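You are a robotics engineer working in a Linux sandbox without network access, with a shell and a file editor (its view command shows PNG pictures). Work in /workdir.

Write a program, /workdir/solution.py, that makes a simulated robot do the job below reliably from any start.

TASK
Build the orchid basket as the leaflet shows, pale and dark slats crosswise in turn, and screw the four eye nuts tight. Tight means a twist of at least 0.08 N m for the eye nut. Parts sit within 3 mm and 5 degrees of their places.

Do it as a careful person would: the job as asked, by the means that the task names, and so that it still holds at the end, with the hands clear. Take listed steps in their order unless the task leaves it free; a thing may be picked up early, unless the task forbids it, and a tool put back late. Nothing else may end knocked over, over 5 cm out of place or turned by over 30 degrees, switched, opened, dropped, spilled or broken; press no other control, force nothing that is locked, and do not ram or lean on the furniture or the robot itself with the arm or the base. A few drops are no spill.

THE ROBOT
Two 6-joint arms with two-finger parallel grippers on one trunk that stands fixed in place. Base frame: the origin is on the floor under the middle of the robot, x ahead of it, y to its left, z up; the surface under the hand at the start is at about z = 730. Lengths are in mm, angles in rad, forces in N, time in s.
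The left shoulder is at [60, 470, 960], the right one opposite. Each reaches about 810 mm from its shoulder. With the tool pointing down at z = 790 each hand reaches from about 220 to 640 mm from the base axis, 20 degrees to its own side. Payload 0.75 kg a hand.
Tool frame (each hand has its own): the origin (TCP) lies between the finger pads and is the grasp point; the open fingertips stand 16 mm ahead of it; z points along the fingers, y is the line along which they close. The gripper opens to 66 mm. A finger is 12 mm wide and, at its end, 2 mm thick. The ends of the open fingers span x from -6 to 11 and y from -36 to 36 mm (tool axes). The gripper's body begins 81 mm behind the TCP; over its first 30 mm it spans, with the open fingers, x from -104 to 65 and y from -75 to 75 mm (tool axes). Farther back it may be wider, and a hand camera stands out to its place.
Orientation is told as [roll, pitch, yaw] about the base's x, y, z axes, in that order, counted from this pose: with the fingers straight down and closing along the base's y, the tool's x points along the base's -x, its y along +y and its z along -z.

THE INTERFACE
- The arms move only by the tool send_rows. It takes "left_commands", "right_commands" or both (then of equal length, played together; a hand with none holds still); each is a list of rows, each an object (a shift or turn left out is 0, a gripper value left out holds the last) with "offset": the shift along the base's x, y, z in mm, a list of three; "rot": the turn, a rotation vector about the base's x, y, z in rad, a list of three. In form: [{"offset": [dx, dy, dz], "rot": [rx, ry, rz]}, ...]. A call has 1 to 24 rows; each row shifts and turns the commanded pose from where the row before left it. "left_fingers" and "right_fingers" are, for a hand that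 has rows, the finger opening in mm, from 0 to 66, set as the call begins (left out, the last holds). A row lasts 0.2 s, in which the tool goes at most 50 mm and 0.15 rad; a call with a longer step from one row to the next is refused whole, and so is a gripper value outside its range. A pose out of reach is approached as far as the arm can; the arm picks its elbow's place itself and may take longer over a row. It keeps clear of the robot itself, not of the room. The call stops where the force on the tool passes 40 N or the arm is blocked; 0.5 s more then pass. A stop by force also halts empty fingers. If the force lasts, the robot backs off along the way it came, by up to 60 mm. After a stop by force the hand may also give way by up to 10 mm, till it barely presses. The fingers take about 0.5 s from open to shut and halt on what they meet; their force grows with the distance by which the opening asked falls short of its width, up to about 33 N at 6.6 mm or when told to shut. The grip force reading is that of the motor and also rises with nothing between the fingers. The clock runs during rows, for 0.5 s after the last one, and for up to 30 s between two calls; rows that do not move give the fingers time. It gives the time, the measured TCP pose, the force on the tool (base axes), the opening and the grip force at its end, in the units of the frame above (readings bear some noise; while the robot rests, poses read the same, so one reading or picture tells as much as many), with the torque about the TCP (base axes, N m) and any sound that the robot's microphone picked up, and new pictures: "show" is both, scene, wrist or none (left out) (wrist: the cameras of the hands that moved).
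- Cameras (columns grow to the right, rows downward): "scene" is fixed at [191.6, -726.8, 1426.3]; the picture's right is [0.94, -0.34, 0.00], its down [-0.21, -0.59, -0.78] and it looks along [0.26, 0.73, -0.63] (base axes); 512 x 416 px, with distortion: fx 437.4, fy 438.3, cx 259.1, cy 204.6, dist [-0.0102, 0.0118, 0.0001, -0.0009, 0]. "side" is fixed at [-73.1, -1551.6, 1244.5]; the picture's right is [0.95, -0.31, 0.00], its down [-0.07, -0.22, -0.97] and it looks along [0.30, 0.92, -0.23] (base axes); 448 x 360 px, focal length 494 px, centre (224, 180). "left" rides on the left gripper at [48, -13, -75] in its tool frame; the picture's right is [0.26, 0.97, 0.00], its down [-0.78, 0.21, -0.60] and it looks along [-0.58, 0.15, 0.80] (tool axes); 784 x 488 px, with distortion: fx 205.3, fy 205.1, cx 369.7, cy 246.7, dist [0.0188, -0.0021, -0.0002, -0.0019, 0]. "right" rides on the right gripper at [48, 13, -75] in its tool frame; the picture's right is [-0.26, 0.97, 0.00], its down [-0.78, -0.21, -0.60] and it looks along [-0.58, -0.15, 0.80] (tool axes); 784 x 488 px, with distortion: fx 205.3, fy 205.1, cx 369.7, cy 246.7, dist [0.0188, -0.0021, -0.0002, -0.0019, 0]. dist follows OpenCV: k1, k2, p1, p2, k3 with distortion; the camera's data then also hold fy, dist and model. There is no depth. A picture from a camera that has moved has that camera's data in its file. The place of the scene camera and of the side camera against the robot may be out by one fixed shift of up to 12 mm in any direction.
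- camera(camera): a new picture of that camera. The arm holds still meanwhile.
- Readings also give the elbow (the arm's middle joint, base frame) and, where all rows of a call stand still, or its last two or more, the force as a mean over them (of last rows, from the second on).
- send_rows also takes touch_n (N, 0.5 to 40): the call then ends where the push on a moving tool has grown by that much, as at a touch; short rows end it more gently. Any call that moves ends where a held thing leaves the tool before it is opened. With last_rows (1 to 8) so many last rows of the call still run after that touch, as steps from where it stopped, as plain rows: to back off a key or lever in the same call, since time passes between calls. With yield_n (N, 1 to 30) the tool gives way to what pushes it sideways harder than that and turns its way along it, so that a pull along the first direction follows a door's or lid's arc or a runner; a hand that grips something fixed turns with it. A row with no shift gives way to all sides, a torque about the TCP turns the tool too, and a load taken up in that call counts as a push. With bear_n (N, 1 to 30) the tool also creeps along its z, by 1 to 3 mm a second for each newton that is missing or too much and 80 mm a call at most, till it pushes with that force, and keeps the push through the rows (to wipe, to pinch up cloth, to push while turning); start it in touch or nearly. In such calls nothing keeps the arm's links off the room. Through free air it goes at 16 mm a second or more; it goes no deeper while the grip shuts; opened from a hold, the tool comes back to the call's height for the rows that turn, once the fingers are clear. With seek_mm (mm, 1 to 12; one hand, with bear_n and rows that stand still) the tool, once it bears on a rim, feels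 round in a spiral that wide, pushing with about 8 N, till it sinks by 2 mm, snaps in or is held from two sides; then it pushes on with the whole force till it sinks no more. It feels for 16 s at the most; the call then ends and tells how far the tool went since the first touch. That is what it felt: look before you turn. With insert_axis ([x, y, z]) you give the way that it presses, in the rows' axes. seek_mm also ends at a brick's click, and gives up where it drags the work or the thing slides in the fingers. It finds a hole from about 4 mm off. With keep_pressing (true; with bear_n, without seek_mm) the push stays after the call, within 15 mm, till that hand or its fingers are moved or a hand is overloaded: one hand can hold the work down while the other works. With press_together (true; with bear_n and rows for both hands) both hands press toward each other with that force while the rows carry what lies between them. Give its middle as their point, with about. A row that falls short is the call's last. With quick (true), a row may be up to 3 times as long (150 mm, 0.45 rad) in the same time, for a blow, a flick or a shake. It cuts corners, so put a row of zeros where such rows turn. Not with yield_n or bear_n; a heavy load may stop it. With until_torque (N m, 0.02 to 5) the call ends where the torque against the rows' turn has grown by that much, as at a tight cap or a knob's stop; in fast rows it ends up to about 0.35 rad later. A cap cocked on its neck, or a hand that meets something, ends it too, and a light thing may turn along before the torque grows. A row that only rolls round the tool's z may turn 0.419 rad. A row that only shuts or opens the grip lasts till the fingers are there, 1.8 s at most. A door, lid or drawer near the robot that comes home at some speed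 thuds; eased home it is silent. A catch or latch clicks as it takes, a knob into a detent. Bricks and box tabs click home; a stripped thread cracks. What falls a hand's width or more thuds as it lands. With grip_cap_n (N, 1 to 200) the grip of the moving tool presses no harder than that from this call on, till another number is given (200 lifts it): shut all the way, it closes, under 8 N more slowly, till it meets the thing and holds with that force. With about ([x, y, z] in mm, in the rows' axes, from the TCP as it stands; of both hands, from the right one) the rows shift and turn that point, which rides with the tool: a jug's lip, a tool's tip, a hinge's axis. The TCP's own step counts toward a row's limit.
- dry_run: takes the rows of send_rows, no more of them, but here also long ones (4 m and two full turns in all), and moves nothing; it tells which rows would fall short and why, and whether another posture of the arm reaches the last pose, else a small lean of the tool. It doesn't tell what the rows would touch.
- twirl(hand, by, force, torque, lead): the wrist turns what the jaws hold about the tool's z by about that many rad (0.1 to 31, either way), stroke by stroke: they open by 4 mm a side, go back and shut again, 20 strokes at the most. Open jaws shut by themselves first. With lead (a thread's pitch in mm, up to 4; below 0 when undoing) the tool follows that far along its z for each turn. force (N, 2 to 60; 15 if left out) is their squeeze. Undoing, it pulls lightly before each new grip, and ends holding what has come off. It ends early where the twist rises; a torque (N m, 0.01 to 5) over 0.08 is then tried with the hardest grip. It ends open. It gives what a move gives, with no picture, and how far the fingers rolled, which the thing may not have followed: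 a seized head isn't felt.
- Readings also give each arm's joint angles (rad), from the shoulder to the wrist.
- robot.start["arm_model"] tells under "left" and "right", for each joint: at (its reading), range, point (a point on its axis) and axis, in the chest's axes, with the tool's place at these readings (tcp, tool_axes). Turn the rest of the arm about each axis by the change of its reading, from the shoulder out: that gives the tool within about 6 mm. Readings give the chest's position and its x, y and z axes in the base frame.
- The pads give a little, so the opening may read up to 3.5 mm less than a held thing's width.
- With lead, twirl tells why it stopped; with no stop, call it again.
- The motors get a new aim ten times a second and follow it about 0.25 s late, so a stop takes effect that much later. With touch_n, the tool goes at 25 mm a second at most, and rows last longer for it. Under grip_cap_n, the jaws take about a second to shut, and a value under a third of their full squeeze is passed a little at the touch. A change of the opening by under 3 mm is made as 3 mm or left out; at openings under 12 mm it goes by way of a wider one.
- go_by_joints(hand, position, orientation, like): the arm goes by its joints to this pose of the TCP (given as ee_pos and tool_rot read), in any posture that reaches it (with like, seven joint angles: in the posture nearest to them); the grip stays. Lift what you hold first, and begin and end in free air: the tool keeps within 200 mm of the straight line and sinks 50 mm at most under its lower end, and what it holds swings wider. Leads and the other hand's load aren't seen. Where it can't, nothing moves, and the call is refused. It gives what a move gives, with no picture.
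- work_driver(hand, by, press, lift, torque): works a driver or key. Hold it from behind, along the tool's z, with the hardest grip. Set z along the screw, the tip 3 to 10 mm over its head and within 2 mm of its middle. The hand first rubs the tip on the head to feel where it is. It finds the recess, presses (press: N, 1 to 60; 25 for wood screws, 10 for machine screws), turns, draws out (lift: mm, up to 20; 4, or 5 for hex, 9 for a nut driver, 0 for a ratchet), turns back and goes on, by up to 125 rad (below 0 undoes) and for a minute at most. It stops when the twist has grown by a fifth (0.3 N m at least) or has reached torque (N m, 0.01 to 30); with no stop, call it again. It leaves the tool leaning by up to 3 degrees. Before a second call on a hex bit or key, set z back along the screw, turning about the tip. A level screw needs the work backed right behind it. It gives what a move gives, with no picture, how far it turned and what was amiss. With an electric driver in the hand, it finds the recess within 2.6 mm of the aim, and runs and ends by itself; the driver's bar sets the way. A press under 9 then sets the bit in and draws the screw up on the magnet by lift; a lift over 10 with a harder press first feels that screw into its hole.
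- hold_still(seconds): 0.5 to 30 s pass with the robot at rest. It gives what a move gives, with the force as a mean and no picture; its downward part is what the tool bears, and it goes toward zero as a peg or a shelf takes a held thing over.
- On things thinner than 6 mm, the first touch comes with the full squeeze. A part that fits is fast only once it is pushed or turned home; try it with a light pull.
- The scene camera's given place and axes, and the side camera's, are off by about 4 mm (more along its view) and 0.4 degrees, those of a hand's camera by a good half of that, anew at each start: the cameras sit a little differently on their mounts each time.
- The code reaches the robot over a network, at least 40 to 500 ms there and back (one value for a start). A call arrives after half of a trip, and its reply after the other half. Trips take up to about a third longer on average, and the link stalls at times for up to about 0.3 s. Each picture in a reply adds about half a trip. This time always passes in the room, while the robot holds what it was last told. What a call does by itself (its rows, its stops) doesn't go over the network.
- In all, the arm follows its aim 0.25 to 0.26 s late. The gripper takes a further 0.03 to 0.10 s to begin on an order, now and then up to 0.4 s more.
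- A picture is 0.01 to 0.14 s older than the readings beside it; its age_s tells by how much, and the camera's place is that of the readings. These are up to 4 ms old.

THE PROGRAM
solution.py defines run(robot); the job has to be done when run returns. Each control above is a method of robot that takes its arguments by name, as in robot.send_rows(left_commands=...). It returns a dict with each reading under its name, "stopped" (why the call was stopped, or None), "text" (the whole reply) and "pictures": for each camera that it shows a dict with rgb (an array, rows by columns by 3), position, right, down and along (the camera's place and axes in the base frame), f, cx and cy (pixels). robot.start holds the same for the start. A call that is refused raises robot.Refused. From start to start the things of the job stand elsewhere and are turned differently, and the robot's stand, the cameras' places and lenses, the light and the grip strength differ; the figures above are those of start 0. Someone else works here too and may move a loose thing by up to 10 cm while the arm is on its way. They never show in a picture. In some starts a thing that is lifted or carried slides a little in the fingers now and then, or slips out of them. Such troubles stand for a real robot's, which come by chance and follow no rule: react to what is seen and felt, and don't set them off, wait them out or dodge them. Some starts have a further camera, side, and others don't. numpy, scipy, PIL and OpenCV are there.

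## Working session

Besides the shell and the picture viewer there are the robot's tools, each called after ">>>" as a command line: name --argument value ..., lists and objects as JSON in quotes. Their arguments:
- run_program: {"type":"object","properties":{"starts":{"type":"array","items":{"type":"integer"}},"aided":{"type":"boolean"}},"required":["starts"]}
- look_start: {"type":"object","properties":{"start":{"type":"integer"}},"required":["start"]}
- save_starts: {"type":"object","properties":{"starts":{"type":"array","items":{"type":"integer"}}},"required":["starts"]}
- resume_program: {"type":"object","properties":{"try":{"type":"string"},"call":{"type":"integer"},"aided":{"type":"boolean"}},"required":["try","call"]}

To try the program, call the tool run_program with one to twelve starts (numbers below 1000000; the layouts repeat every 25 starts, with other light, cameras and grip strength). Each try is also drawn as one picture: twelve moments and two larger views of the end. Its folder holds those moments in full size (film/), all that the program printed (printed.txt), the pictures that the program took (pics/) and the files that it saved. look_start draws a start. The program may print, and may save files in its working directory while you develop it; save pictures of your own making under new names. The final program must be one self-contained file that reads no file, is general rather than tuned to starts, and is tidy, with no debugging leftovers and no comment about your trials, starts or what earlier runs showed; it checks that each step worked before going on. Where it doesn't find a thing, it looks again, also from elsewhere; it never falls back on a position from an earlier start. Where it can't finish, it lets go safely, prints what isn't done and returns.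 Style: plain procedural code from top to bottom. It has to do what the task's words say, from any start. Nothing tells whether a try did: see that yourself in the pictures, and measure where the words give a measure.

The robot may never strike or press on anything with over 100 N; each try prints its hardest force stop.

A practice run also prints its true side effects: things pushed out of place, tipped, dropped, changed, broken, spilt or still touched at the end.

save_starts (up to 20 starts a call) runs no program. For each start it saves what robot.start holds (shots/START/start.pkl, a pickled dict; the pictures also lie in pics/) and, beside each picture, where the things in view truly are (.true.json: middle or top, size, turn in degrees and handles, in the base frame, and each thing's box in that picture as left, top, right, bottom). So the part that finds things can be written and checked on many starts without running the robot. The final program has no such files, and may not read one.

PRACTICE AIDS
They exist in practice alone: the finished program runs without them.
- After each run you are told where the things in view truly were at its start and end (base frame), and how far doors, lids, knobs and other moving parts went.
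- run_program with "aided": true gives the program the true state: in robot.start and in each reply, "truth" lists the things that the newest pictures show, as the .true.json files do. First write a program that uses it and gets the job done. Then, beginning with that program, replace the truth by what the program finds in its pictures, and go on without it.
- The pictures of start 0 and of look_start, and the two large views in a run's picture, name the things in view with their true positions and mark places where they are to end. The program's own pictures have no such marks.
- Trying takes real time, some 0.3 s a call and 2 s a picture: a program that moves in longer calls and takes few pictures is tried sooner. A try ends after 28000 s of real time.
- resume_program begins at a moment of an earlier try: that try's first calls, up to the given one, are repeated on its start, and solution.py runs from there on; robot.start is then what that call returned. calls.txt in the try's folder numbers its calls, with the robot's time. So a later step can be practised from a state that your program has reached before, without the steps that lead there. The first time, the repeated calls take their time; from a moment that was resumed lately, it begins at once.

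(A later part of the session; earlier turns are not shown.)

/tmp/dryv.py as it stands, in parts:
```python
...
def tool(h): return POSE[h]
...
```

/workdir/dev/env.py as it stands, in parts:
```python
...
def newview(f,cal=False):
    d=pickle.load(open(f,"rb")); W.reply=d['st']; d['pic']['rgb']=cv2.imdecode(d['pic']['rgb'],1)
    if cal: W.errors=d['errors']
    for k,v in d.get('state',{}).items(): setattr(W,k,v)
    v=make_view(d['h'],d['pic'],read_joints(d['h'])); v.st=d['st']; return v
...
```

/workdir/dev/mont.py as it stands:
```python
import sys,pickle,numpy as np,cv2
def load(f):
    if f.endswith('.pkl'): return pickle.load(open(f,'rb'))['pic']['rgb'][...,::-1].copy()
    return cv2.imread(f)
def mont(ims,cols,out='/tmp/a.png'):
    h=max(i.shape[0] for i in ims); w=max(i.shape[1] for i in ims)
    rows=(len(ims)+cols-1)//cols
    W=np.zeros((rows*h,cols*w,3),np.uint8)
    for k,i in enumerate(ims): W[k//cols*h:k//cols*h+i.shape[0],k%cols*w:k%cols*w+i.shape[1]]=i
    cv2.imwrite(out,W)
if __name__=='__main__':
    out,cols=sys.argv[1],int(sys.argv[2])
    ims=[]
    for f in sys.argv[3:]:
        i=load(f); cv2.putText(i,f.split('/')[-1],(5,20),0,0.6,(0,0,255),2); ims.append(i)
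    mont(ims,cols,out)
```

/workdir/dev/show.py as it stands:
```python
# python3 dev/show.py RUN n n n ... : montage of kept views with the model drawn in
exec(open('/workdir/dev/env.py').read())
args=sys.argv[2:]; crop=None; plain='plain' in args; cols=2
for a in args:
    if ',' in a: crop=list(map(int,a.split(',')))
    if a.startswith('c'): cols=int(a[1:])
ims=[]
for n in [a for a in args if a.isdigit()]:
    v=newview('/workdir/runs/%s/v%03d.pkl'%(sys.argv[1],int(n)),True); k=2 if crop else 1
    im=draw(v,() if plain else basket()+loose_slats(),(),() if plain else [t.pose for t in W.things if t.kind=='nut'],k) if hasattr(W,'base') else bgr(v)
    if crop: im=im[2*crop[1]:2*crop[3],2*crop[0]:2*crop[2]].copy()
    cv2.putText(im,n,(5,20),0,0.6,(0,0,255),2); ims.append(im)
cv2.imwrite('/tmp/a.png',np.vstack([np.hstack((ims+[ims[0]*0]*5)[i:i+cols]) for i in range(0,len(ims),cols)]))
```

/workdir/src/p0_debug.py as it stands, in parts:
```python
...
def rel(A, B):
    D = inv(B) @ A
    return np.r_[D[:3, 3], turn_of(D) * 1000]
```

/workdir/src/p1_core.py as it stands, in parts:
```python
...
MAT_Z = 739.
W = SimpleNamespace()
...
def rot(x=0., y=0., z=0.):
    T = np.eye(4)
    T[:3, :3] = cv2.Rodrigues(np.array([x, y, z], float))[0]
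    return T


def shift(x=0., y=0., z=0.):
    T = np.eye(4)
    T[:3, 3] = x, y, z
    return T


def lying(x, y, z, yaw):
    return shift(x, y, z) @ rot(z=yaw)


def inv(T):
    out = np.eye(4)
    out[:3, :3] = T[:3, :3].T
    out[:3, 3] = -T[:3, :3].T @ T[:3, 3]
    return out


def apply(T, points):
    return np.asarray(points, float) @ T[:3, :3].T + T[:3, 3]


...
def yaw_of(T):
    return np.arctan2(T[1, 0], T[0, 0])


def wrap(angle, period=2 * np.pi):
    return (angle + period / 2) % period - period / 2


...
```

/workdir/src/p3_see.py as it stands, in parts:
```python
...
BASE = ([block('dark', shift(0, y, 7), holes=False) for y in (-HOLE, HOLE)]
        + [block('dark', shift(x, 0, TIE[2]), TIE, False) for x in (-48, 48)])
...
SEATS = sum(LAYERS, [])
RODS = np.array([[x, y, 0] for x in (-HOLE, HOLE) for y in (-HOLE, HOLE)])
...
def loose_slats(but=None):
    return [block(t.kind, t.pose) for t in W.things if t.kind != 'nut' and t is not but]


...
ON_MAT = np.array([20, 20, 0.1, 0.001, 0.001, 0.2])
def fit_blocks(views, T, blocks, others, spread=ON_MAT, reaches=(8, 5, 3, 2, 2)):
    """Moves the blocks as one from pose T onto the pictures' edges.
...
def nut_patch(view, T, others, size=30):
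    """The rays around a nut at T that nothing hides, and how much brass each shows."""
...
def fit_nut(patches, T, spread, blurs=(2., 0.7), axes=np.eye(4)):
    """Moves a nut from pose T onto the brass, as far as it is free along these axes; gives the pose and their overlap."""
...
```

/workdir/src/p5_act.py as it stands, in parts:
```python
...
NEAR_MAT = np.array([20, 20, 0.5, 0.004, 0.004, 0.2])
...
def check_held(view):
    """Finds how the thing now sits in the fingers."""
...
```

```bash
cd /workdir && L(){ sed 's/array//g; s/  */ /g' runs/$1/log.txt | awk "/$2/{f=1} /$3/{f=0} f" | grep -v "fits\|strange" | cut -c1-150; echo; }; L 016_start0 'v094' 'v100'; grep -n "call 2[45][0-9] \|call 4[34][0-9] \|call 6[0-9][0-9] " runs/016_start6/log.txt | cut -d' ' -f1,3 | tr '\n' ' '; grep -B14 "STOP 260" runs/016_start6/log.txt | cut -c1-150;  grep -B14 "missed a part 442" runs/016_start6/log.txt | cut -c1-150
```

```text
[v094 call 381 t=730 cpu=54]
held pale [-0.27 0.18 1.18 0.41 0.59 -5.38] 0.87 (([ 9.6, -1.6, -1.2]), ([0.03, 0.22, 0.01]), 14.7, 32.3)
sight base [351.41 380.57 738.41] [-0.35 0.04 -1.33 0.88 9.14 -2.43] 0.76
 settle [-1.08 0.31 -0.86 -1.11 0.72 -2.15] [ 0.29 5.73 -1.04 2.13 4.32 -4.06]
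 settle [-0.38 0.41 -1.21 -0.35 -0.2 -1.37] [ 0.42 2.81 2.26 0.38 -3.86 4.55]
 settle [ 0.34 0.21 -1.11 0.37 -0.4 -1.26] [-1. 4.77 -0.4 1.71 -3.14 2.25]
[v095 call 390 t=739 cpu=54]
held pale [-1.85 0.97 7.52 -2.38 19.12 -0.47] 0.81 (([-2.3, 2. , 20.6]), ([-0.06, 0.32, -0.03]), 15.0, 32.7)
sight base [352.06 380.28 737.3 ] [-0.3 -0.64 -1.12 -3.28 3.31 1.32] 0.68
gaps [1.2 0.73 1.2 0.55] [3.86 3.43]
 go left [322.06 433.05 896.88] [-0.12 -0.15 2.32 -0.06 0.97 -0.15] [-0.06 0.38 0.92]
[v096 call 391 t=742 cpu=54]
held pale [-2.03 0.58 8.23 -8.01 9.92 -0.92] 0.73 (([-0.1, 0.4, -7.8]), ([ 0.04, -0.24, -0.01]), 15.0, 33.6)
sight base [351.67 380.06 738.13] [-0.22 0.4 0.82 0.32 1.28 0.14] 0.72
 settle [ 0.1 -0.57 -1.19 0.05 0.21 -1.08] [-0.61 2.72 2.03 -1.17 -5.74 -5.13]
 settle [-0.16 0.57 -0.04 -0.12 -0.21 -0.4 ] [-0.24 1.6 -1.25 2.54 2.35 3.46]
 settle [ 0.08 0.15 -0.54 0.05 0.65 -0.58] [ 1.05 1.75 0.43 0.12 -1.94 -2.47]
 settle [-0.15 0.16 -0.34 -0.11 -0.63 -0.41] [-0.43 0.9 0.52 0.03 -0.88 5.07]
[v097 call 402 t=754 cpu=54]
held pale [-3.46 1.31 14.88 -9.67 23.12 -0.09] 0.73 (([-2.1, 2.5, 21.9]), ([ 0.01, 0.23, -0.01]), 12.5, 33.1)
sight base [349.69 380.84 737.45] [ 0.9 1.94 -0.66 -3.48 -0.36 21.24] 0.66
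gaps [ 4.52 1.77 4.48 -1.87] [3.38 3.2 ]
 go left [318.14 433.07 896.91] [-0.12 -0.16 2.33 -0.06 0.96 -0.18] [0.97 0.04 1.7 ]
[v098 call 403 t=756 cpu=55]
held pale [ -3.38 1.04 14.9 -11.48 17.66 -0.52] 0.71 (([ 0.5, 1. , -7.6]), ([ 0.04, -0.23, -0.05]), 12.5, 32.8)
sight base [349.6 380.63 737.98] [-0.21 0.1 0.53 3.62 1.04 -2.85] 0.73
 settle [ 0.17 -0.55 0.49 0.17 -0.59 0.22] [-3.45 0.72 -2.72 2.36 4.07 -4.82]
 settle [ 0.16 0.17 -0.74 0.15 0.23 -0.31] [ 1.41 0.24 2.56 -1.36 -5.88 1.98]
[v099 call 410 t=764 cpu=55]
TROUBLE a part has slipped out 410
 go left [270. 440. 980.] [-0.14 -0.46 2.29 -0.03 1.31 -0.14] [-0.77 1.53 1. ]
 go left [270. 440. 980.] [-0.14 -0.46 2.29 -0.03 1.31 -0.14] [-1.47 1.13 1.09]
 go right [ 300. -110. 990.] [0.93 0.3 1.41 0.1 1.54 0.98] [-0.63 0.12 -2.82]

353:[v056 248 361:[v057 251 366:[v058 253 619:[v100 431 627:[v101 434 633:[v102 436 643:[v103 445 645:[v104 446 647:[v105 447 649:[v106 449 875:[v143 609 883:[v144 612 887:[v145 613 895:[v146 620 901:[v147 625 906:[v148 627 916:[v149 636 918:[v150 637 920:[v151 638 922:[v152 640 924:[v153 642 926:[v154 643 928:[v155 644 931:[v156 646 933:[v157 647 935:[v158 648 937:[v159 650 939:[v160 652 941:[v161 653 943:[v162 654 952:[v163 657 961:[v164 666 967:[v165 671 972:[v166 673   go left [285.67  86.22 801.44] [-1.03  0.55  1.68 -0.04  0.92 -1.04] [-0.05 -0.57 -0.81]
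lowered 1.0 [ 0.05 -0.56  0.81 -6.11 -1.3   2.75] (array([ 0.4, -1.4,  3.9]), array([ 0.32,  0.16, -0.03]), 14.8, 25.4)
  go left [285.62  85.65 850.64] [-1.03  0.46  1.64 -0.03  1.05 -1.05] [ 2.13 -0.7   2.8 ]
[v057 call 251 t=415 cpu=30]
seated [-0.28  1.09 -0.35 -0.29  0.83  1.3 ] 0.87
plan work pale [ 471.86 -107.52] [381.13 -14.95]
== pick left pale [ 471.86 -107.52  745.86] lean -0.3 [-33.93   7.03  13.5 ]
  go left [ 437.91 -100.62  809.39] [-0.98  1.04  0.8  -0.01  0.75  2.06] [0.28 1.29 0.95]
[v058 call 253 t=425 cpu=31]
sight pale [ 471.39 -106.72  745.42] [-0.46  0.8  -0.44 -5.01  0.67  0.06] 1.0
strange 0
  settle [ 0.61 -0.32  3.82] [ 0.46 -8.45  6.23  0.15 -4.21 -3.52]
  settle [-0.51 -0.29  0.49] [ 0.02 -1.07  0.44 -4.63  0.71 14.37]
closed [ 0.1  -1.09  2.87] [ 0.7   3.08 -3.17 -4.82  3.06  6.61] (array([-4.9,  6.6,  8.4]), array([ 0.39,  0.11, -0.02]), 16.2, 26.0)
STOP 260 stopped in row 5 (left hand): the held thing left the tool; the commanded pose is now the measured one
lowered 1.0 [ 0.46 -0.35  0.69  0.34  3.7   2.51] (array([1.9, 0.3, 7.5]), array([0.28, 0.16, 0.06]), 14.8, 26.0)
  go left [282.6  230.57 877.2 ] [-0.83  0.07  2.14 -0.    0.9  -0.86] [-0.04 -0.04  1.79]
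[v101 call 434 t=778 cpu=54]
seated [0.15 0.83 0.26 0.15 0.73 1.1 ] 0.86
plan work dark [471.79 -63.81] [393.1  -25.43]
== pick right dark [471.79 -63.81 745.39] lean 0 [ 2.98 -0.   11.61]
  go left [270. 440. 980.] [-0.14 -0.46  2.29 -0.02  1.31 -0.15] [-0.25 -0.8   1.32]
  go right [474.79 -63.8  807.  ] [0.77 1.01 0.77 0.01 1.38 0.77] [-3.03 -1.27  2.5 ]
[v102 call 436 t=789 cpu=55]
sight dark [471.69 -63.54 745.67] [-0.1   0.27  0.28  2.33  4.82 -0.92] 1.0
strange 0
  settle [0.71 0.44 2.01] [ 0.24 -1.43 -4.12 -1.73  2.9   3.79]
  settle [ 0.03 -0.08 -0.2 ] [-1.19 -0.16  1.01  3.19 -1.12 -8.94]
closed [-0.43  0.01 -0.51] [ 0.52 -0.32  1.61 -2.43  3.96 -7.1 ] (array([-1.9, -1.2,  4.8]), array([-0.01,  0.02, -0.01]), 0.0, 20.8)
TROUBLE the fingers have missed a part 442
```

```bash
cd /workdir && grep -E "^(pale|dark) \[" runs/016_start6/log.txt | awk '{print}' | cut -c1-60 | grep -E -- "-[0-9]+\.[0-9]+ +74" | head -n 24; grep -A3 "STOP 260" runs/016_start6/log.txt | cut -c1-150; python3 dev/show.py 016_start0 94 95 96 98 280,0,620,260 plain
```

```text
pale [ 472.38 -195.51  745.58] 0.3 0.88
pale [ 472.52 -239.49  745.59] 0.4 0.76
pale [ 472.07 -151.57  745.78] 0.2 0.83
pale [ 471.86 -107.52  745.86] 0.2 0.89
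pale [ 472.66 -283.48  745.79] 0.2 0.97
dark [ 472.8  -327.64  745.63] 0.3 0.94
dark [471.83 -63.54 745.49] 0.2 0.98
pale [ 472.42 -239.6   745.68] 0.3 0.78
pale [ 472.23 -195.65  745.72] 0.3 0.86
pale [ 472.7  -283.42  745.67] 0.3 0.94
pale [ 472.02 -151.71  745.9 ] 0.2 0.84
pale [ 462.47 -112.1   745.91] 167.5 0.92
dark [ 472.86 -327.67  745.62] 0.3 0.94
dark [471.79 -63.81 745.39] 0.2 0.96
pale [ 472.57 -239.63  745.8 ] 0.4 0.81
pale [ 472.77 -283.52  745.64] 0.2 0.97
dark [ 472.86 -327.88  745.6 ] 0.2 0.92
STOP 260 stopped in row 5 (left hand): the held thing left the tool; the commanded pose is now the measured one
TROUBLE the hand met something 260
  go left [270. 440. 980.] [-0.14 -0.46  2.29 -0.02  1.31 -0.15] [ 4.31 -6.04 23.15]
  go left [270. 440. 980.] [-0.14 -0.46  2.29 -0.02  1.31 -0.15] [ 4.7  -5.63 22.66]
```

View /tmp/a.png

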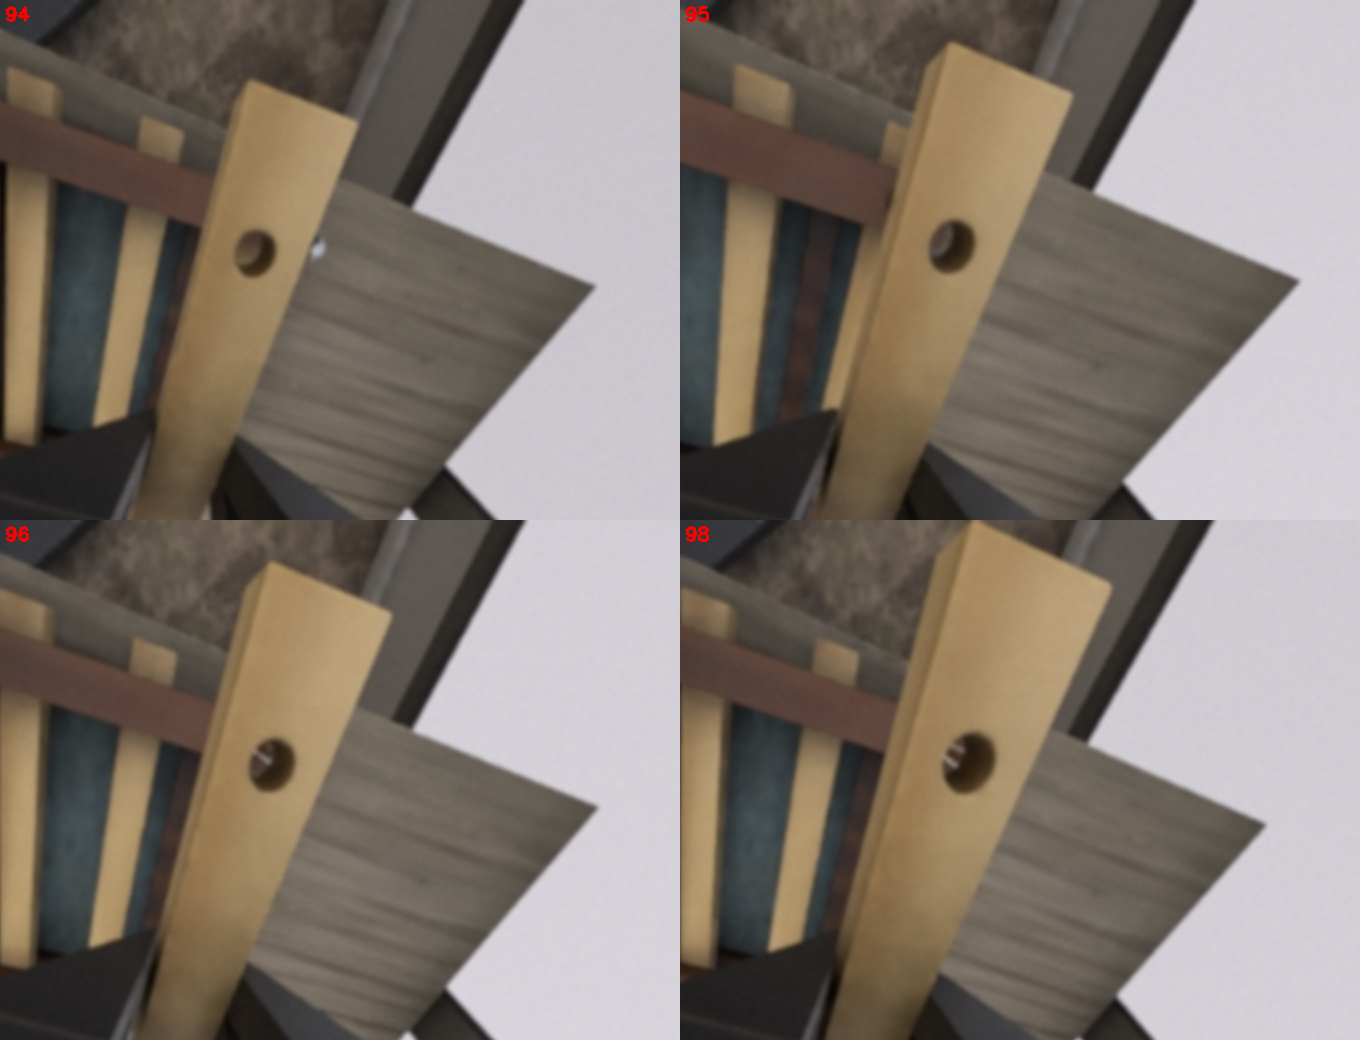

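```bash
cd /workdir && cat > dev/ins.py <<'EOF'
exec(open('/workdir/dev/env.py').read()); W.quiet=1
import re,builtins; P=builtins.print
def attempts(run):
    out=[]; vs=[]
    for l in open(run+'/log.txt'):
        m=re.match(r'\[v(\d+)',l)
        if m: vs.append(int(m.group(1)))
        if l.startswith('gaps'):
            g=np.array(re.findall(r'-?\d+\.\d*',l),float); out.append((vs[-2],vs[-1],g[4:].max()<-4.5,g))
    return out
def level(T): return lying(*T[:2,3],MAT_Z,yaw_of(T))
holes=np.array([[-72,0,-7],[72,0,-7.]])
def gaps(B,S):
    seat=B@SEATS[len(W.built)].pose
    if seat[:3,0]@S[:3,0]<0: seat=seat@rot(z=np.pi)
    return (apply(inv(seat)@S,holes)-holes)[:,:2].ravel()
if __name__=='__main__':
  for run in sys.argv[1:]:
    R={}
    for a,i,ok,g in attempts('runs/'+run):
        if not ok: continue
        v=newview('runs/%s/v%03d.pkl'%(run,i),True); check_held(v); S=W.held.thing.pose
        for name,sp in (('flat',ON_MAT),('z',np.array([20,20,1,.001,.001,.2])),('near',NEAR_MAT)):
            B,met,_=fit_blocks([v],level(W.base),BASE+W.built,loose_slats(),sp); R.setdefault(name,[]).append(np.r_[gaps(B,S),B[2,3]-739,met])
    for k,r in R.items(): r=np.array(r); P(run,k,r.mean(0),r.std(0),np.abs(r).max(0)[:4])
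EOF
python3 dev/ins.py 016_start0 016_start6 016_start8
```

```text
016_start0 flat [ 0.13  0.02  0.1  -0.04  0.01  0.69] [0.44 0.38 0.47 0.52 0.15 0.08] [0.77 0.66 0.77 1.26]
016_start0 z [ 0.23 -0.14  0.21 -0.24 -0.13  0.7 ] [0.55 0.54 0.58 0.7  0.75 0.08] [1.21 1.   1.21 1.42]
016_start0 near [ 0.15 -0.04  0.13 -0.21 -0.18  0.71] [0.44 0.74 0.47 0.76 0.66 0.08] [0.82 1.49 0.81 1.75]
016_start6 flat [ 0.04 -0.17  0.04 -0.03  0.31  0.74] [0.43 0.66 0.43 0.7  0.17 0.1 ] [0.96 1.19 0.96 1.31]
016_start6 z [0.1  0.08 0.09 0.12 1.13 0.79] [0.41 0.48 0.41 0.58 0.49 0.08] [0.97 1.04 0.96 1.53]
016_start6 near [-0.09 -0.03 -0.09 -0.03  0.98  0.8 ] [0.39 0.56 0.39 0.59 0.43 0.08] [0.77 1.   0.77 1.22]
016_start8 flat [-0.24  0.34 -0.24  0.14  0.14  0.69] [0.48 0.46 0.48 0.5  0.16 0.14] [1.25 1.21 1.27 1.36]
016_start8 z [-0.27  0.23 -0.27  0.    0.77  0.72] [0.46 0.48 0.46 0.51 1.1  0.1 ] [1.24 0.87 1.26 1.35]
016_start8 near [-0.21  0.18 -0.22 -0.04  0.77  0.73] [0.48 0.5  0.49 0.48 0.97 0.1 ] [1.1  0.95 1.1  0.96]
```

```bash
cd /workdir && cat > /tmp/t3.py <<'EOF'
__name__='x'; exec(open('/workdir/dev/ins.py').read())
sp=np.array([20,20,.4,.001,.001,.2])
for run in ('016_start0','016_start6','016_start8'):
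    for a,i,ok,g in attempts('runs/'+run):
        if ok: continue
        v=newview('runs/%s/v%03d.pkl'%(run,a),True); check_held(v); ga=W.held.grip
        Ba,ma,_=fit_blocks([v],level(W.base),BASE+W.built,loose_slats(),sp)
        v=newview('runs/%s/v%03d.pkl'%(run,i),True); used=W.base
        B,met,_=fit_blocks([v],level(W.base),BASE+W.built,loose_slats(),sp)
        tip=lambda T:apply(T,[0,0,119 if len(W.built)>1 else 22])
        try: check_held(v)
        except Trouble: pass
        P(run,a,len(W.built),'tilt',used[:2,2]*119,'used-flat',(tip(used)-tip(Ba))[:2],'gap now',gaps(B,W.held.thing.pose),'moved',rel(B,Ba)[[0,1,5]],round(ma,2))
EOF
python3 /tmp/t3.py
```

```text
016_start0 49 0 tilt [0.61 1.53] used-flat [0.04 0.41] gap now [-2.83  1.37 -2.83  1.37] moved [ 1.31  2.36 -2.77] 0.83
016_start0 55 1 tilt [0.25 2.25] used-flat [-0.01  0.37] gap now [ 3.    0.83  2.99 -0.69] moved [-0.02  2.87 11.42] 0.77
016_start0 65 3 tilt [0.75 1.79] used-flat [0.53 1.12] gap now [ 4.51  2.23  4.48 -0.43] moved [-0.12  1.12 15.36] 0.8
016_start0 67 3 tilt [0.32 3.83] used-flat [0.16 2.79] gap now [0.31 2.46 0.31 3.08] moved [-0.12 -0.14 -1.64] 0.82
016_start0 69 3 tilt [0.63 3.52] used-flat [0.41 2.31] gap now [ 0.52 -0.07  0.03  3.07] moved [  0.95   0.58 -13.06] 0.8
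016_start0 71 3 tilt [0.45 3.35] used-flat [0.3  2.16] gap now [1.3  2.43 1.27 0.91] moved [ 0.41 -0.09  3.9 ] 0.81
016_start0 77 4 tilt [-0.01  2.27] used-flat [-0.46  1.69] gap now [ 1.27 -2.96  0.48 -5.8 ] moved [-0.01  2.56 21.61] 0.76
016_start0 94 7 tilt [0.21 2.86] used-flat [0.19 1.97] gap now [1.12 2.75 1.12 2.66] moved [-0.07 -0.61 -0.68] 0.69
016_start0 96 7 tilt [-0.17  3.38] used-flat [-0.19  2.33] gap now [4.01 3.71 3.97 0.34] moved [ 1.12  1.92 20.22] 0.68
016_start0 118 7 tilt [-0.48  2.26] used-flat [-0.47  1.79] gap now [-1.89 -0.3  -1.93 -3.02] moved [ 0.09  1.   12.25] 0.7
016_start6 25 0 tilt [1.49 0.17] used-flat [0.12 0.07] gap now [-3.59  3.86 -3.61  1.91] moved [ 1.8   2.76 14.29] 0.93
016_start6 27 0 tilt [1.53 0.52] used-flat [0.1  0.17] gap now [-1.68  2.95 -1.68  1.44] moved [1.46 1.12 8.93] 0.93
016_start6 37 2 tilt [1.07 1.07] used-flat [0.87 0.53] gap now [ 3.39 -4.82  3.39 -5.02] moved [2.46 2.54 1.25] 0.74
016_start8 31 0 tilt [0.24 0.88] used-flat [0.01 0.25] gap now [-2.16  0.05 -2.17  0.93] moved [ 0.86  1.73 -4.95] 0.83
016_start8 54 1 tilt [ 0.9  -0.99] used-flat [ 0.11 -0.15] gap now [ 3.39  1.76  3.37 -0.5 ] moved [-0.59  3.18 15.32] 0.71
016_start8 60 2 tilt [ 0.24 -1.22] used-flat [ 0.25 -1.15] gap now [ 0.37 -1.38  0.36 -2.5 ] moved [ 0.2  -0.71  3.02] 0.82
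016_start8 62 2 tilt [-0.53 -1.08] used-flat [-0.44 -0.95] gap now [ 4.68  0.48  4.25 -1.58] moved [-0.25  0.01 12.03] 0.82
016_start8 87 7 tilt [-0.26 -0.86] used-flat [-0.15 -0.64] gap now [ 0.82 -0.    0.78 -1.79] moved [ 0.37  1.   10.28] 0.79
016_start8 111 11 tilt [-0.65 -1.12] used-flat [-0.41 -0.74] gap now [ 0.05 -1.53 -0.71  0.17] moved [ 0.29 -0.37 -0.94] 0.79
```

```bash
cd /workdir && sed 's/array//g; s/  */ /g' runs/016_start8/log.txt | awk '/== slat 15/{f=1} f' | grep -v "fits\|strange\|settle\|^ go" | awk '/== pick/{f=1} f' | cut -c1-150 | awk '!/^\[v/ || !p {print} {p=/^\[v/}' | head -n 110
```

```text
== pick right nut [ 319.09 -175.69 749.12] lean 0 [ 0.13 10.66 21.54]
[v161 call 663 t=1359 cpu=85]
sight nut [ 318.86 -175.08 749.32] [ 0.57 0.11 -0.36 -1.9 17.55 -14.73] 0.86
closed [-0.15 0.42 2.22] [ 0.13 1.58 -1.95 -8.67 0.52 0.08] (([-3.9, -2.5, 10.8]), ([0.09, 0. , 0.04]), 27.0, 20.5)
== put [ 319.64 -198.85 749.12] 3.13
[v162 call 669 t=1371 cpu=85]
held nut [ 0.36 1.69 -2.94 -44.64 32.82 21.58] 0.88 (([ 6. , 4.4, -1.5]), ([-0.22, 0.13, 0.05]), 27.0, 20.8)
down [ 1.3 0.95 -2.93 -7.3 3.81 -2.09] (([-5. , -4. , 17.8]), ([-0.19, -0.02, 0.08]), 27.0, 21.3)
[v163 call 674 t=1378 cpu=86]
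sight nut [ 319.24 -200.11 749.33] [ 0.38 -0.1 -1.27 -2.33 60.41 -24.94] 0.86
== pick left nut [ 319.24 -200.11 749.33] lean 0.78 [ 0.02 12.38 22.58]
[v164 call 677 t=1392 cpu=87]
sight nut [ 320.28 -200.09 749.57] [ -1.04 0.23 -0.09 12.68 -13.17 3.46] 0.85
closed [-0.77 0.64 1.9 ] [-0.09 0.06 -1.11 -0.36 -3.32 0.35] (([-1.8, 5.6, 6.4]), ([ 0.25, 0.08, -0.22]), 27.3, 20.8)
== stand [552.23 189.49 765.25] [552.23 182.39 739. ]
[v165 call 686 t=1412 cpu=88]
held nut [-0.28 0.67 0.23 6.61 -7.11 20.78] 0.89 (([-2.1, 1.3, 3.3]), ([-0.02, 0.2 , -0.25]), 27.0, 20.8)
down [ 0.81 2.41 -1.48 -2.08 2.57 -4.47] (([-8.8, 5.2, 9.5]), ([-0.1 , 0.27, -0.24]), 27.3, 21.1)
[v166 call 691 t=1420 cpu=88]
sight nut [549.24 182.63 739. ] [ 2.99 -0.25 -0. 0.04 -7.09 -3045.02] 0.89
stands True
== pick left nut [549.24 182.63 739. ] lean 0.0 [ 0. 0. 28.]
[v167 call 694 t=1434 cpu=89]
sight nut [549.07 182.34 739.02] [ -0.19 -0.28 0.02 -4.66 0.6 -18.24] 0.88
closed [ 0.03 -0.28 -0.09] [ 0.05 0.19 1.2 4.61 6.23 -0.38] (([2.2, 0.2, 7.5]), ([ 0.02, 0.24, -0.03]), 9.3, 21.1)
TROUBLE the fingers have missed a part 700
[v168 call 704 t=1458 cpu=89]
basket [np.float64(0.8), np.float64(0.12), np.float64(0.26)]
nut [ 317.39 -284.12 749.46] [-0.6 -0.76 -0.23] 0.9 0.39684582
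nut [310. 132. 747.] [0. 0. 1.] 0.0 0.33354235
nut [412. 120. 747.] [0. 0. 1.] 0.0 0.4299708
plan work nut [ 317.39 -284.12] [ 345.51 -187.77]
== pick right nut [ 317.39 -284.12 749.46] lean 0 [ 0.03 10.33 21.63]
[v182 call 725 t=1551 cpu=103]
sight nut [ 318.03 -284.54 749.34] [ 0.76 -0.13 -0.03 -2.05 4.4 -2.78] 0.85
closed [ 0.76 -0.27 2.32] [-0.87 3.28 -2.36 2.34 6.56 1.92] (([-0.3, -3.8, 16.9]), ([-0.35, 0.07, 0.02]), 27.0, 21.7)
== put [ 345.51 -187.77 749.46] -2.36
[v183 call 735 t=1574 cpu=104]
held nut [ -1.03 0.92 -3.61 -111.33 112.33 -16.12] 0.89 (([-4.3, -4.3, 3. ]), ([-0.21, 0.19, 0.03]), 26.7, 21.0)
down [ 0.45 0.14 -3.06 1.12 -5.64 -2.22] (([-1.2, -1.5, 13. ]), ([-0.43, 0.24, 0.03]), 27.0, 21.4)
[v184 call 740 t=1581 cpu=104]
sight nut [ 347.7 -187.33 749.33] [ -1.88 -0.4 -1.16 -0.8 118.23 -29.77] 0.86
== pick left nut [ 347.7 -187.33 749.33] lean 0.78 [ 0.02 12.41 22.58]
[v185 call 744 t=1598 cpu=105]
sight nut [ 349.28 -186.5 749.56] [-1.63 0.06 -0.75 11.76 3.8 -0.4 ] 0.86
closed [-0.66 -0.49 1.56] [-0.26 -0.72 -0.95 1.41 -1.79 7.5 ] (([-3.9, 9.4, 7.1]), ([0.21, 0.05, 0.17]), 27.3, 20.8)
== stand [552.48 189.69 765.27] [552.48 182.59 739. ]
[v186 call 753 t=1617 cpu=106]
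held nut [-0.75 0.87 0.66 17.34 10.49 32.67] 0.88 (([ 0.5, -0.7, 4.1]), ([ 0.02, 0.17, -0.26]), 27.3, 20.7)
down [ 0.95 1.3 -1.9 -5.04 -0.42 -1.55] (([-9.7, 4.4, 9.9]), ([-0.1 , 0.23, -0.27]), 27.3, 21.1)
[v187 call 758 t=1625 cpu=106]
sight nut [549.98 183.94 739. ] [ 2.5 -1.35 0. -0.48 -9.73 -3049.38] 0.88
stands True
== pick left nut [549.98 183.94 739. ] lean 0.0 [ 0. 0. 28.]
[v188 call 761 t=1639 cpu=107]
sight nut [550.07 183.43 739.01] [ 0.04 -0.52 0.02 -7.09 1.04 -25.84] 0.89
closed [-0.11 0.37 1.32] [ 0.11 -0.47 -0.92 4.96 3.34 -7.1 ] (([-11.2, 7.7, 5.1]), ([-0.18, -0.09, -0.01]), 5.6, 21.4)
== screw 0
[v189 call 775 t=1666 cpu=108]
held nut [ -0.13 -0.01 0.94 26.12 14.4 -33.66] 0.91 (([ 15.6, -12.6, -0.3]), ([0.12, 0.28, 0.02]), 5.6, 20.6)
sight base [392.36 184.23 741.29] [ 0.14 0.3 1.19 0.34 -0.04 -3.32] 0.77
on [ 0.63 -1.02 -1.48] -2.599 (([ 1.8, -1.4, 3.4]), ([0.14, 0.28, 0.02]), 5.6, 21.2) None
turned [-0.4 -1.31 -4.79] 2.578 (([ 5.3, -4.6, 4.2]), ([0.12, 0.17, 0.11]), 5.6, 21.0) None
[v190 call 782 t=1679 cpu=108]
nut at [-0.61 -0.63 -3.43] [-0.03 0.01 1. ] 0.8778360220964023
turned [ 0.38 -0.72 -5.51] 2.585 (([-2.4, 2. , 0.9]), ([ 0. , -0.22, 0.02]), 7.8, 20.6) None
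turned [-0.8 -0.47 -5.9 ] 2.583 (([-0.8, 0.9, 4.1]), ([-0.04, -0.31, 0.01]), 7.8, 21.2) None
turned [-0.46 -0.66 -6. ] 2.581 (([10. , -7. , 9.3]), ([0.16, 0.31, 0.06]), 5.6, 20.9) None
[v191 call 795 t=1708 cpu=108]
nut at [ 2.62 -0.07 -19.07] [-0.11 -0.01 0.99] 0.0
turned [-2.46 -0.13 -8.95] 2.588 (([-0.9, 0. , 0.7]), ([0.1 , 0.06, 0.02]), 0.0, 14.7) None
turned [-2.14 -0.65 -7.64] 2.583 (([-4.7, 3.6, 0.6]), ([0.06, 0.13, 0.05]), 0.0, 16.8) None
turned [-1.7 -0.72 -6.94] 2.583 (([-5.8, 4.4, 0.3]), ([-0.03, 0.04, 0.07]), 0.0, 16.1) None
[v192 call 808 t=1737 cpu=108]
nut at [ -1.31 0.33 -11.17] [-0. 0.01 1. ] 0.0
turned [-2.48 -0.61 -7.51] 2.588 (([-11.5, 10. , -1.2]), ([-0.27, -0.19, 0.02]), 0.0, 16.1) None
turned [-3.29 -0.45 -8.89] 2.588 (([-3.8, 4.1, 0.5]), ([0.06, 0.06, 0.04]), 0.0, 16.8) None
turned [-3.19 -0.35 -8.79] 2.585 (([-5.3, 4.2, -0.1]), ([0.09, 0.08, 0.01]), 0.0, 16.3) None
[v193 call 821 t=1766 cpu=108]
nut at [ -0.68 0.47 -12.07] [-0.01 0.02 1. ] 0.0
turned [-3.35 -0.65 -7.98] 2.588 (([-6.5, 4.6, 0.6]), ([0.04, 0.06, 0. ]), 0.0, 16.3) None
turned [-3.09 -0.4 -9.09] 2.59 (([-11.7, 9.5, -1.3]), ([-0.04, -0.09, 0.03]), 0.0, 16.6) None
turned [-2.61 -1.36 -7.29] 2.59 (([-11. , 8.5, -0.7]), ([-0.26, -0.17, 0.04]), 0.0, 16.9) None
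[v194 call 834 t=1794 cpu=109]
nut at [ -1.76 1.62 -16.58] [-0.01 0.01 1. ] 0.0
turned [-2.5 -1.47 -6.89] 2.587 (([-11.4, 10. , -1.7]), ([-0.2 , -0.16, 0.05]), 0.0, 16.5) None
turned [-2.65 -0.81 -7.8 ] 2.587 (([-6.4, 4.1, -0.3]), ([-0.15, -0.05, 0.02]), 0.0, 16.2) None
turned [-2.6 -0.77 -6.87] 2.59 (([-12.2, 10. , -0.8]), ([-0.24, -0.19, 0.05]), 0.0, 16.0) None
[v195 call 847 t=1823 cpu=109]
nut at [ -1.78 0.8 -15.4 ] [-0.01 0.01 1. ] 0.0
turned [-3.07 -0.61 -8.89] 2.588 (([-6.6, 6.1, -1.2]), ([ 0.02, -0.02, -0.01]), 0.0, 16.3) None
turned [-3.04 -0.9 -7.15] 2.592 (([-7.6, 7.5, -0.2]), ([-0.22, -0.19, 0.04]), 0.0, 16.4) None
turned [-2.44 -1.13 -6.57] 2.585 (([-11.9, 10.3, -1.7]), ([-0.28, -0.2 , 0.05]), 0.0, 16.4) None
[v196 call 860 t=1852 cpu=109]
nut at [ -1.37 1.44 -18.1 ] [-0.01 0.01 1. ] 0.0
turned [-3.09 -1.56 -5.73] 2.592 (([-8. , 6.4, -0.4]), ([-0.19, -0.14, 0.01]), 0.0, 16.7) None
turned [-2.52 -1.63 -5.72] 2.588 (([-13.8, 10.7, -1.1]), ([-0.27, -0.19, 0.02]), 0.0, 16.7) None
turned [-2.68 -0.87 -5.92] 2.59 (([-12.9, 10.8, -2. ]), ([-0.24, -0.17, 0.04]), 0.0, 16.5) None
[v197 call 873 t=1881 cpu=109]
nut at [ -2.03 0.66 -17.42] [-0.01 0.01 1. ] 0.0
turned [-3.01 -1.22 -6.31] 2.59 (([-9.8, 6.8, -0.3]), ([-0.27, -0.19, 0.03]), 0.0, 16.4) None
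turned [-2.76 -1.55 -6.24] 2.595 (([-11.3, 9.5, -0.8]), ([-0.26, -0.19, 0.05]), 0.0, 17.0) None
turned [-3.25 -1.69 -6.2 ] 2.595 (([-12.7, 10.7, -1.8]), ([-0.27, -0.17, 0.02]), 0.0, 16.4) None
[v198 call 886 t=1910 cpu=109]
nut at [ -1.35 1.32 -20.34] [-0.01 0.01 1. ] 0.0
turned [-2.18 -0.48 -6. ] 2.595 (([-12.7, 10. , -1.5]), ([-0.22, -0.18, 0.04]), 0.0, 16.5) None
[v199 call 893 t=1924 cpu=109]
TROUBLE no part of the kind needed can be taken 893
Done 16 [0] 3
```

```bash
cd /workdir && python3 dev/show.py 016_start8 165 167 188 189 190 191 250,90,520,310 plain c3; grep -E "^(nut \[|sight nut|closed|== |held nut|stands|down)" runs/016_start6/log.txt | sed 's/array//g; s/  */ /g' | tail -n 18 | cut -c1-150; grep -i "sound\|thud\|crack" runs/016_start8/calls.txt | head; sed -n '775,780p' runs/016_start8/calls.txt | cut -c1-200
```

```text
== pick left nut [325.67 383.07 739.45] lean 0.0 [ 0. 0. 28.]
sight nut [326.98 383.47 738.99] [ -0.93 -1. -0.47 1.97 -20.94 3119.01] 0.91
closed [-0.19 0.25 -0.01] [ 0.28 -0.29 0.91 1.82 2.51 0.74] (([-0.6, 0.3, 6.1]), ([0.01, 0.04, 0.03]), 9.6, 26.3)
nut [ 238.2 -154.35 749.69] [ 0.93 -0.29 -0.24] 0.77 0.40573123
nut [ 261.79 -276.98 749.44] [ 0.88 0.42 -0.23] 0.88 0.40711242
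nut [325.97 293.46 749.46] [-0.67 0.71 -0.23] 0.88 0.39118552
nut [406.94 391. 749.21] [-0.3 0.92 -0.23] 0.89 0.40449065
== pick left nut [406.94 391. 749.21] lean -0.68 [-0.02 10.27 27.11]
sight nut [406.12 392.2 749.32] [ 0.4 0.44 1.33 -2.81 -6.54 4.34] 0.87
closed [-0.15 -4.92 0.45] [ 0.06 3.09 -0.18 1.29 0.39 -9.6 ] (([-3.1, 1.3, 9.9]), ([-0.28, 0.08, -0.14]), 27.0, 26.3)
== stand [403.42 399.36 768.92] [403.42 394.62 739. ]
held nut [ -2.3 2.58 -1.21 -67.27 60.92 26.02] 0.86 (([-6.2, -1. , 2.4]), ([ 0.18, -0.04, 0.2 ]), 27.0, 26.2)
down [ -1.94 -4.72 0.72 9.93 2.03 -17.11] (([-9.8, 0. , 11.5]), ([ 0.11, 0.07, -0.05]), 27.0, 25.9)
sight nut [395.77 393.62 739.35] [ -7.66 -1. 0.35 0.59 -19.59 3066.48] 0.84
stands True
== pick left nut [395.77 393.62 739.35] lean 0.0 [ 0. 0. 28.]
sight nut [396.88 392.66 738.98] [ -1.18 0.88 -0.36 2.64 -16.45 3119.12] 0.9
closed [-0.86 0.69 0.18] [ 1.07 -0.61 1.12 -2.64 -1.63 3.37] (([-2.5, 1.6, 8.7]), ([-0.03, -0.3 , -0.05]), 9.0, 25.6)
775 1666.3 s send_rows
776 1667.7 s go_by_joints
777 1668.8 s go_by_joints
778 1669.7 s go_by_joints
779 1673.7 s send_rows
780 1675.2 s send_rows
```

View /tmp/a.png

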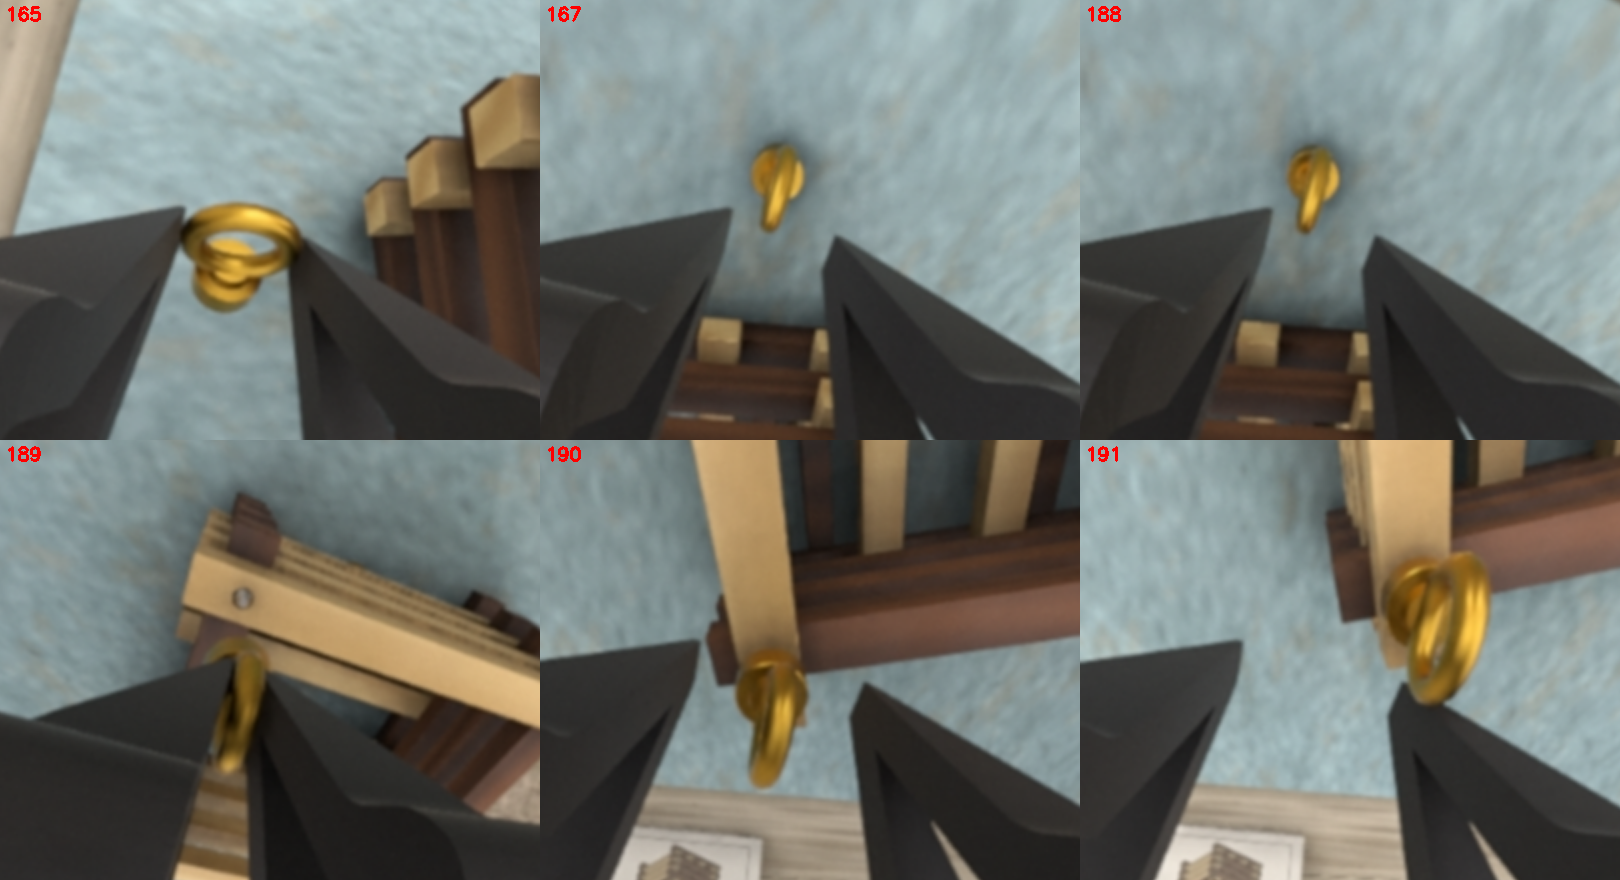

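```bash
cd /workdir && cat > /tmp/t3.py <<'EOF'
__name__='x'; exec(open('/workdir/dev/ins.py').read())
for n in (189,190,191,192,195,198,199):
    v=newview('runs/016_start8/v%03d.pkl'%n,True)
    fits=[fit_blocks([v],shift(x,y)@level(W.base)@rot(z=a),BASE+W.built,[],ON_MAT,(8,5,3,2,2)) for x,y in ((0,0),(-24,4),(-12,2),(-18,-6),(-18,10)) for a in (0,-.08,.08)]
    B,met,_=max(fits,key=lambda f:f[1]); rod=apply(B,RODS[0]+[0,0,119])
    fits=[fit_nut([nut_patch(v,T,[])],T,np.array([.5,.5,4,.02,.02,.5])) for T in [lying(*rod[:2],rod[2]-5,a) for a in (0,.8,1.6,2.4)]]
    N,m=max(fits,key=lambda f:f[1])
    P(n,B[:3,3],round(yaw_of(B),3),round(met,2),'rod',rod,'tool',tool('left')[:3,3],'nut',N[:3,3]-rod,round(wrap(yaw_of(N)-yaw_of(tool('left')),np.pi),2),round(m,2))
EOF
python3 /tmp/t3.py; python3 dev/show.py 016_start8 189 190 191 199 plain
```

```text
189 [392.25 185.37 739.24] 1.828 0.68 rod [480.06 134.41 858.49] tool [477.11 142.13 915.99] nut [-0.79  1.42 15.67] 0.49 0.34
190 [393.26 184.9  739.37] 1.83 0.69 rod [481.   133.79 858.61] tool [478.77 133.58 882.24] nut [-0.31 -0.15 -3.25] 0.05 0.88
191 [371.35 197.11 739.03] 1.875 0.2 rod [461.6  149.92 858.02] tool [480.2  133.2  881.91] nut [-3.    3.41  5.04] 0.0 0.8
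192 [366.88 188.12 739.39] 1.621 0.59 rod [442.15 119.67 858.47] tool [478.71 134.08 878.15] nut [-0.44 -0.32 -1.14] -0.62 0.8
195 [367.1  187.59 739.4 ] 1.613 0.59 rod [441.89 118.55 858.43] tool [478.21 134.49 873.93] nut [-0.41 -0.35 -1.47] -0.74 0.8
198 [368.89 184.93 739.1 ] 1.581 0.55 rod [441.65 113.65 858.07] tool [478.53 134.82 868.98] nut [-0.64 -0.25 -1.01] -0.76 0.82
199 [368.56 185.1  738.98] 1.578 0.67 rod [441.1  113.35 857.8 ] tool [475.97 135.99 920.65] nut [-0.5  -0.19 -0.83] -0.76 0.84
```

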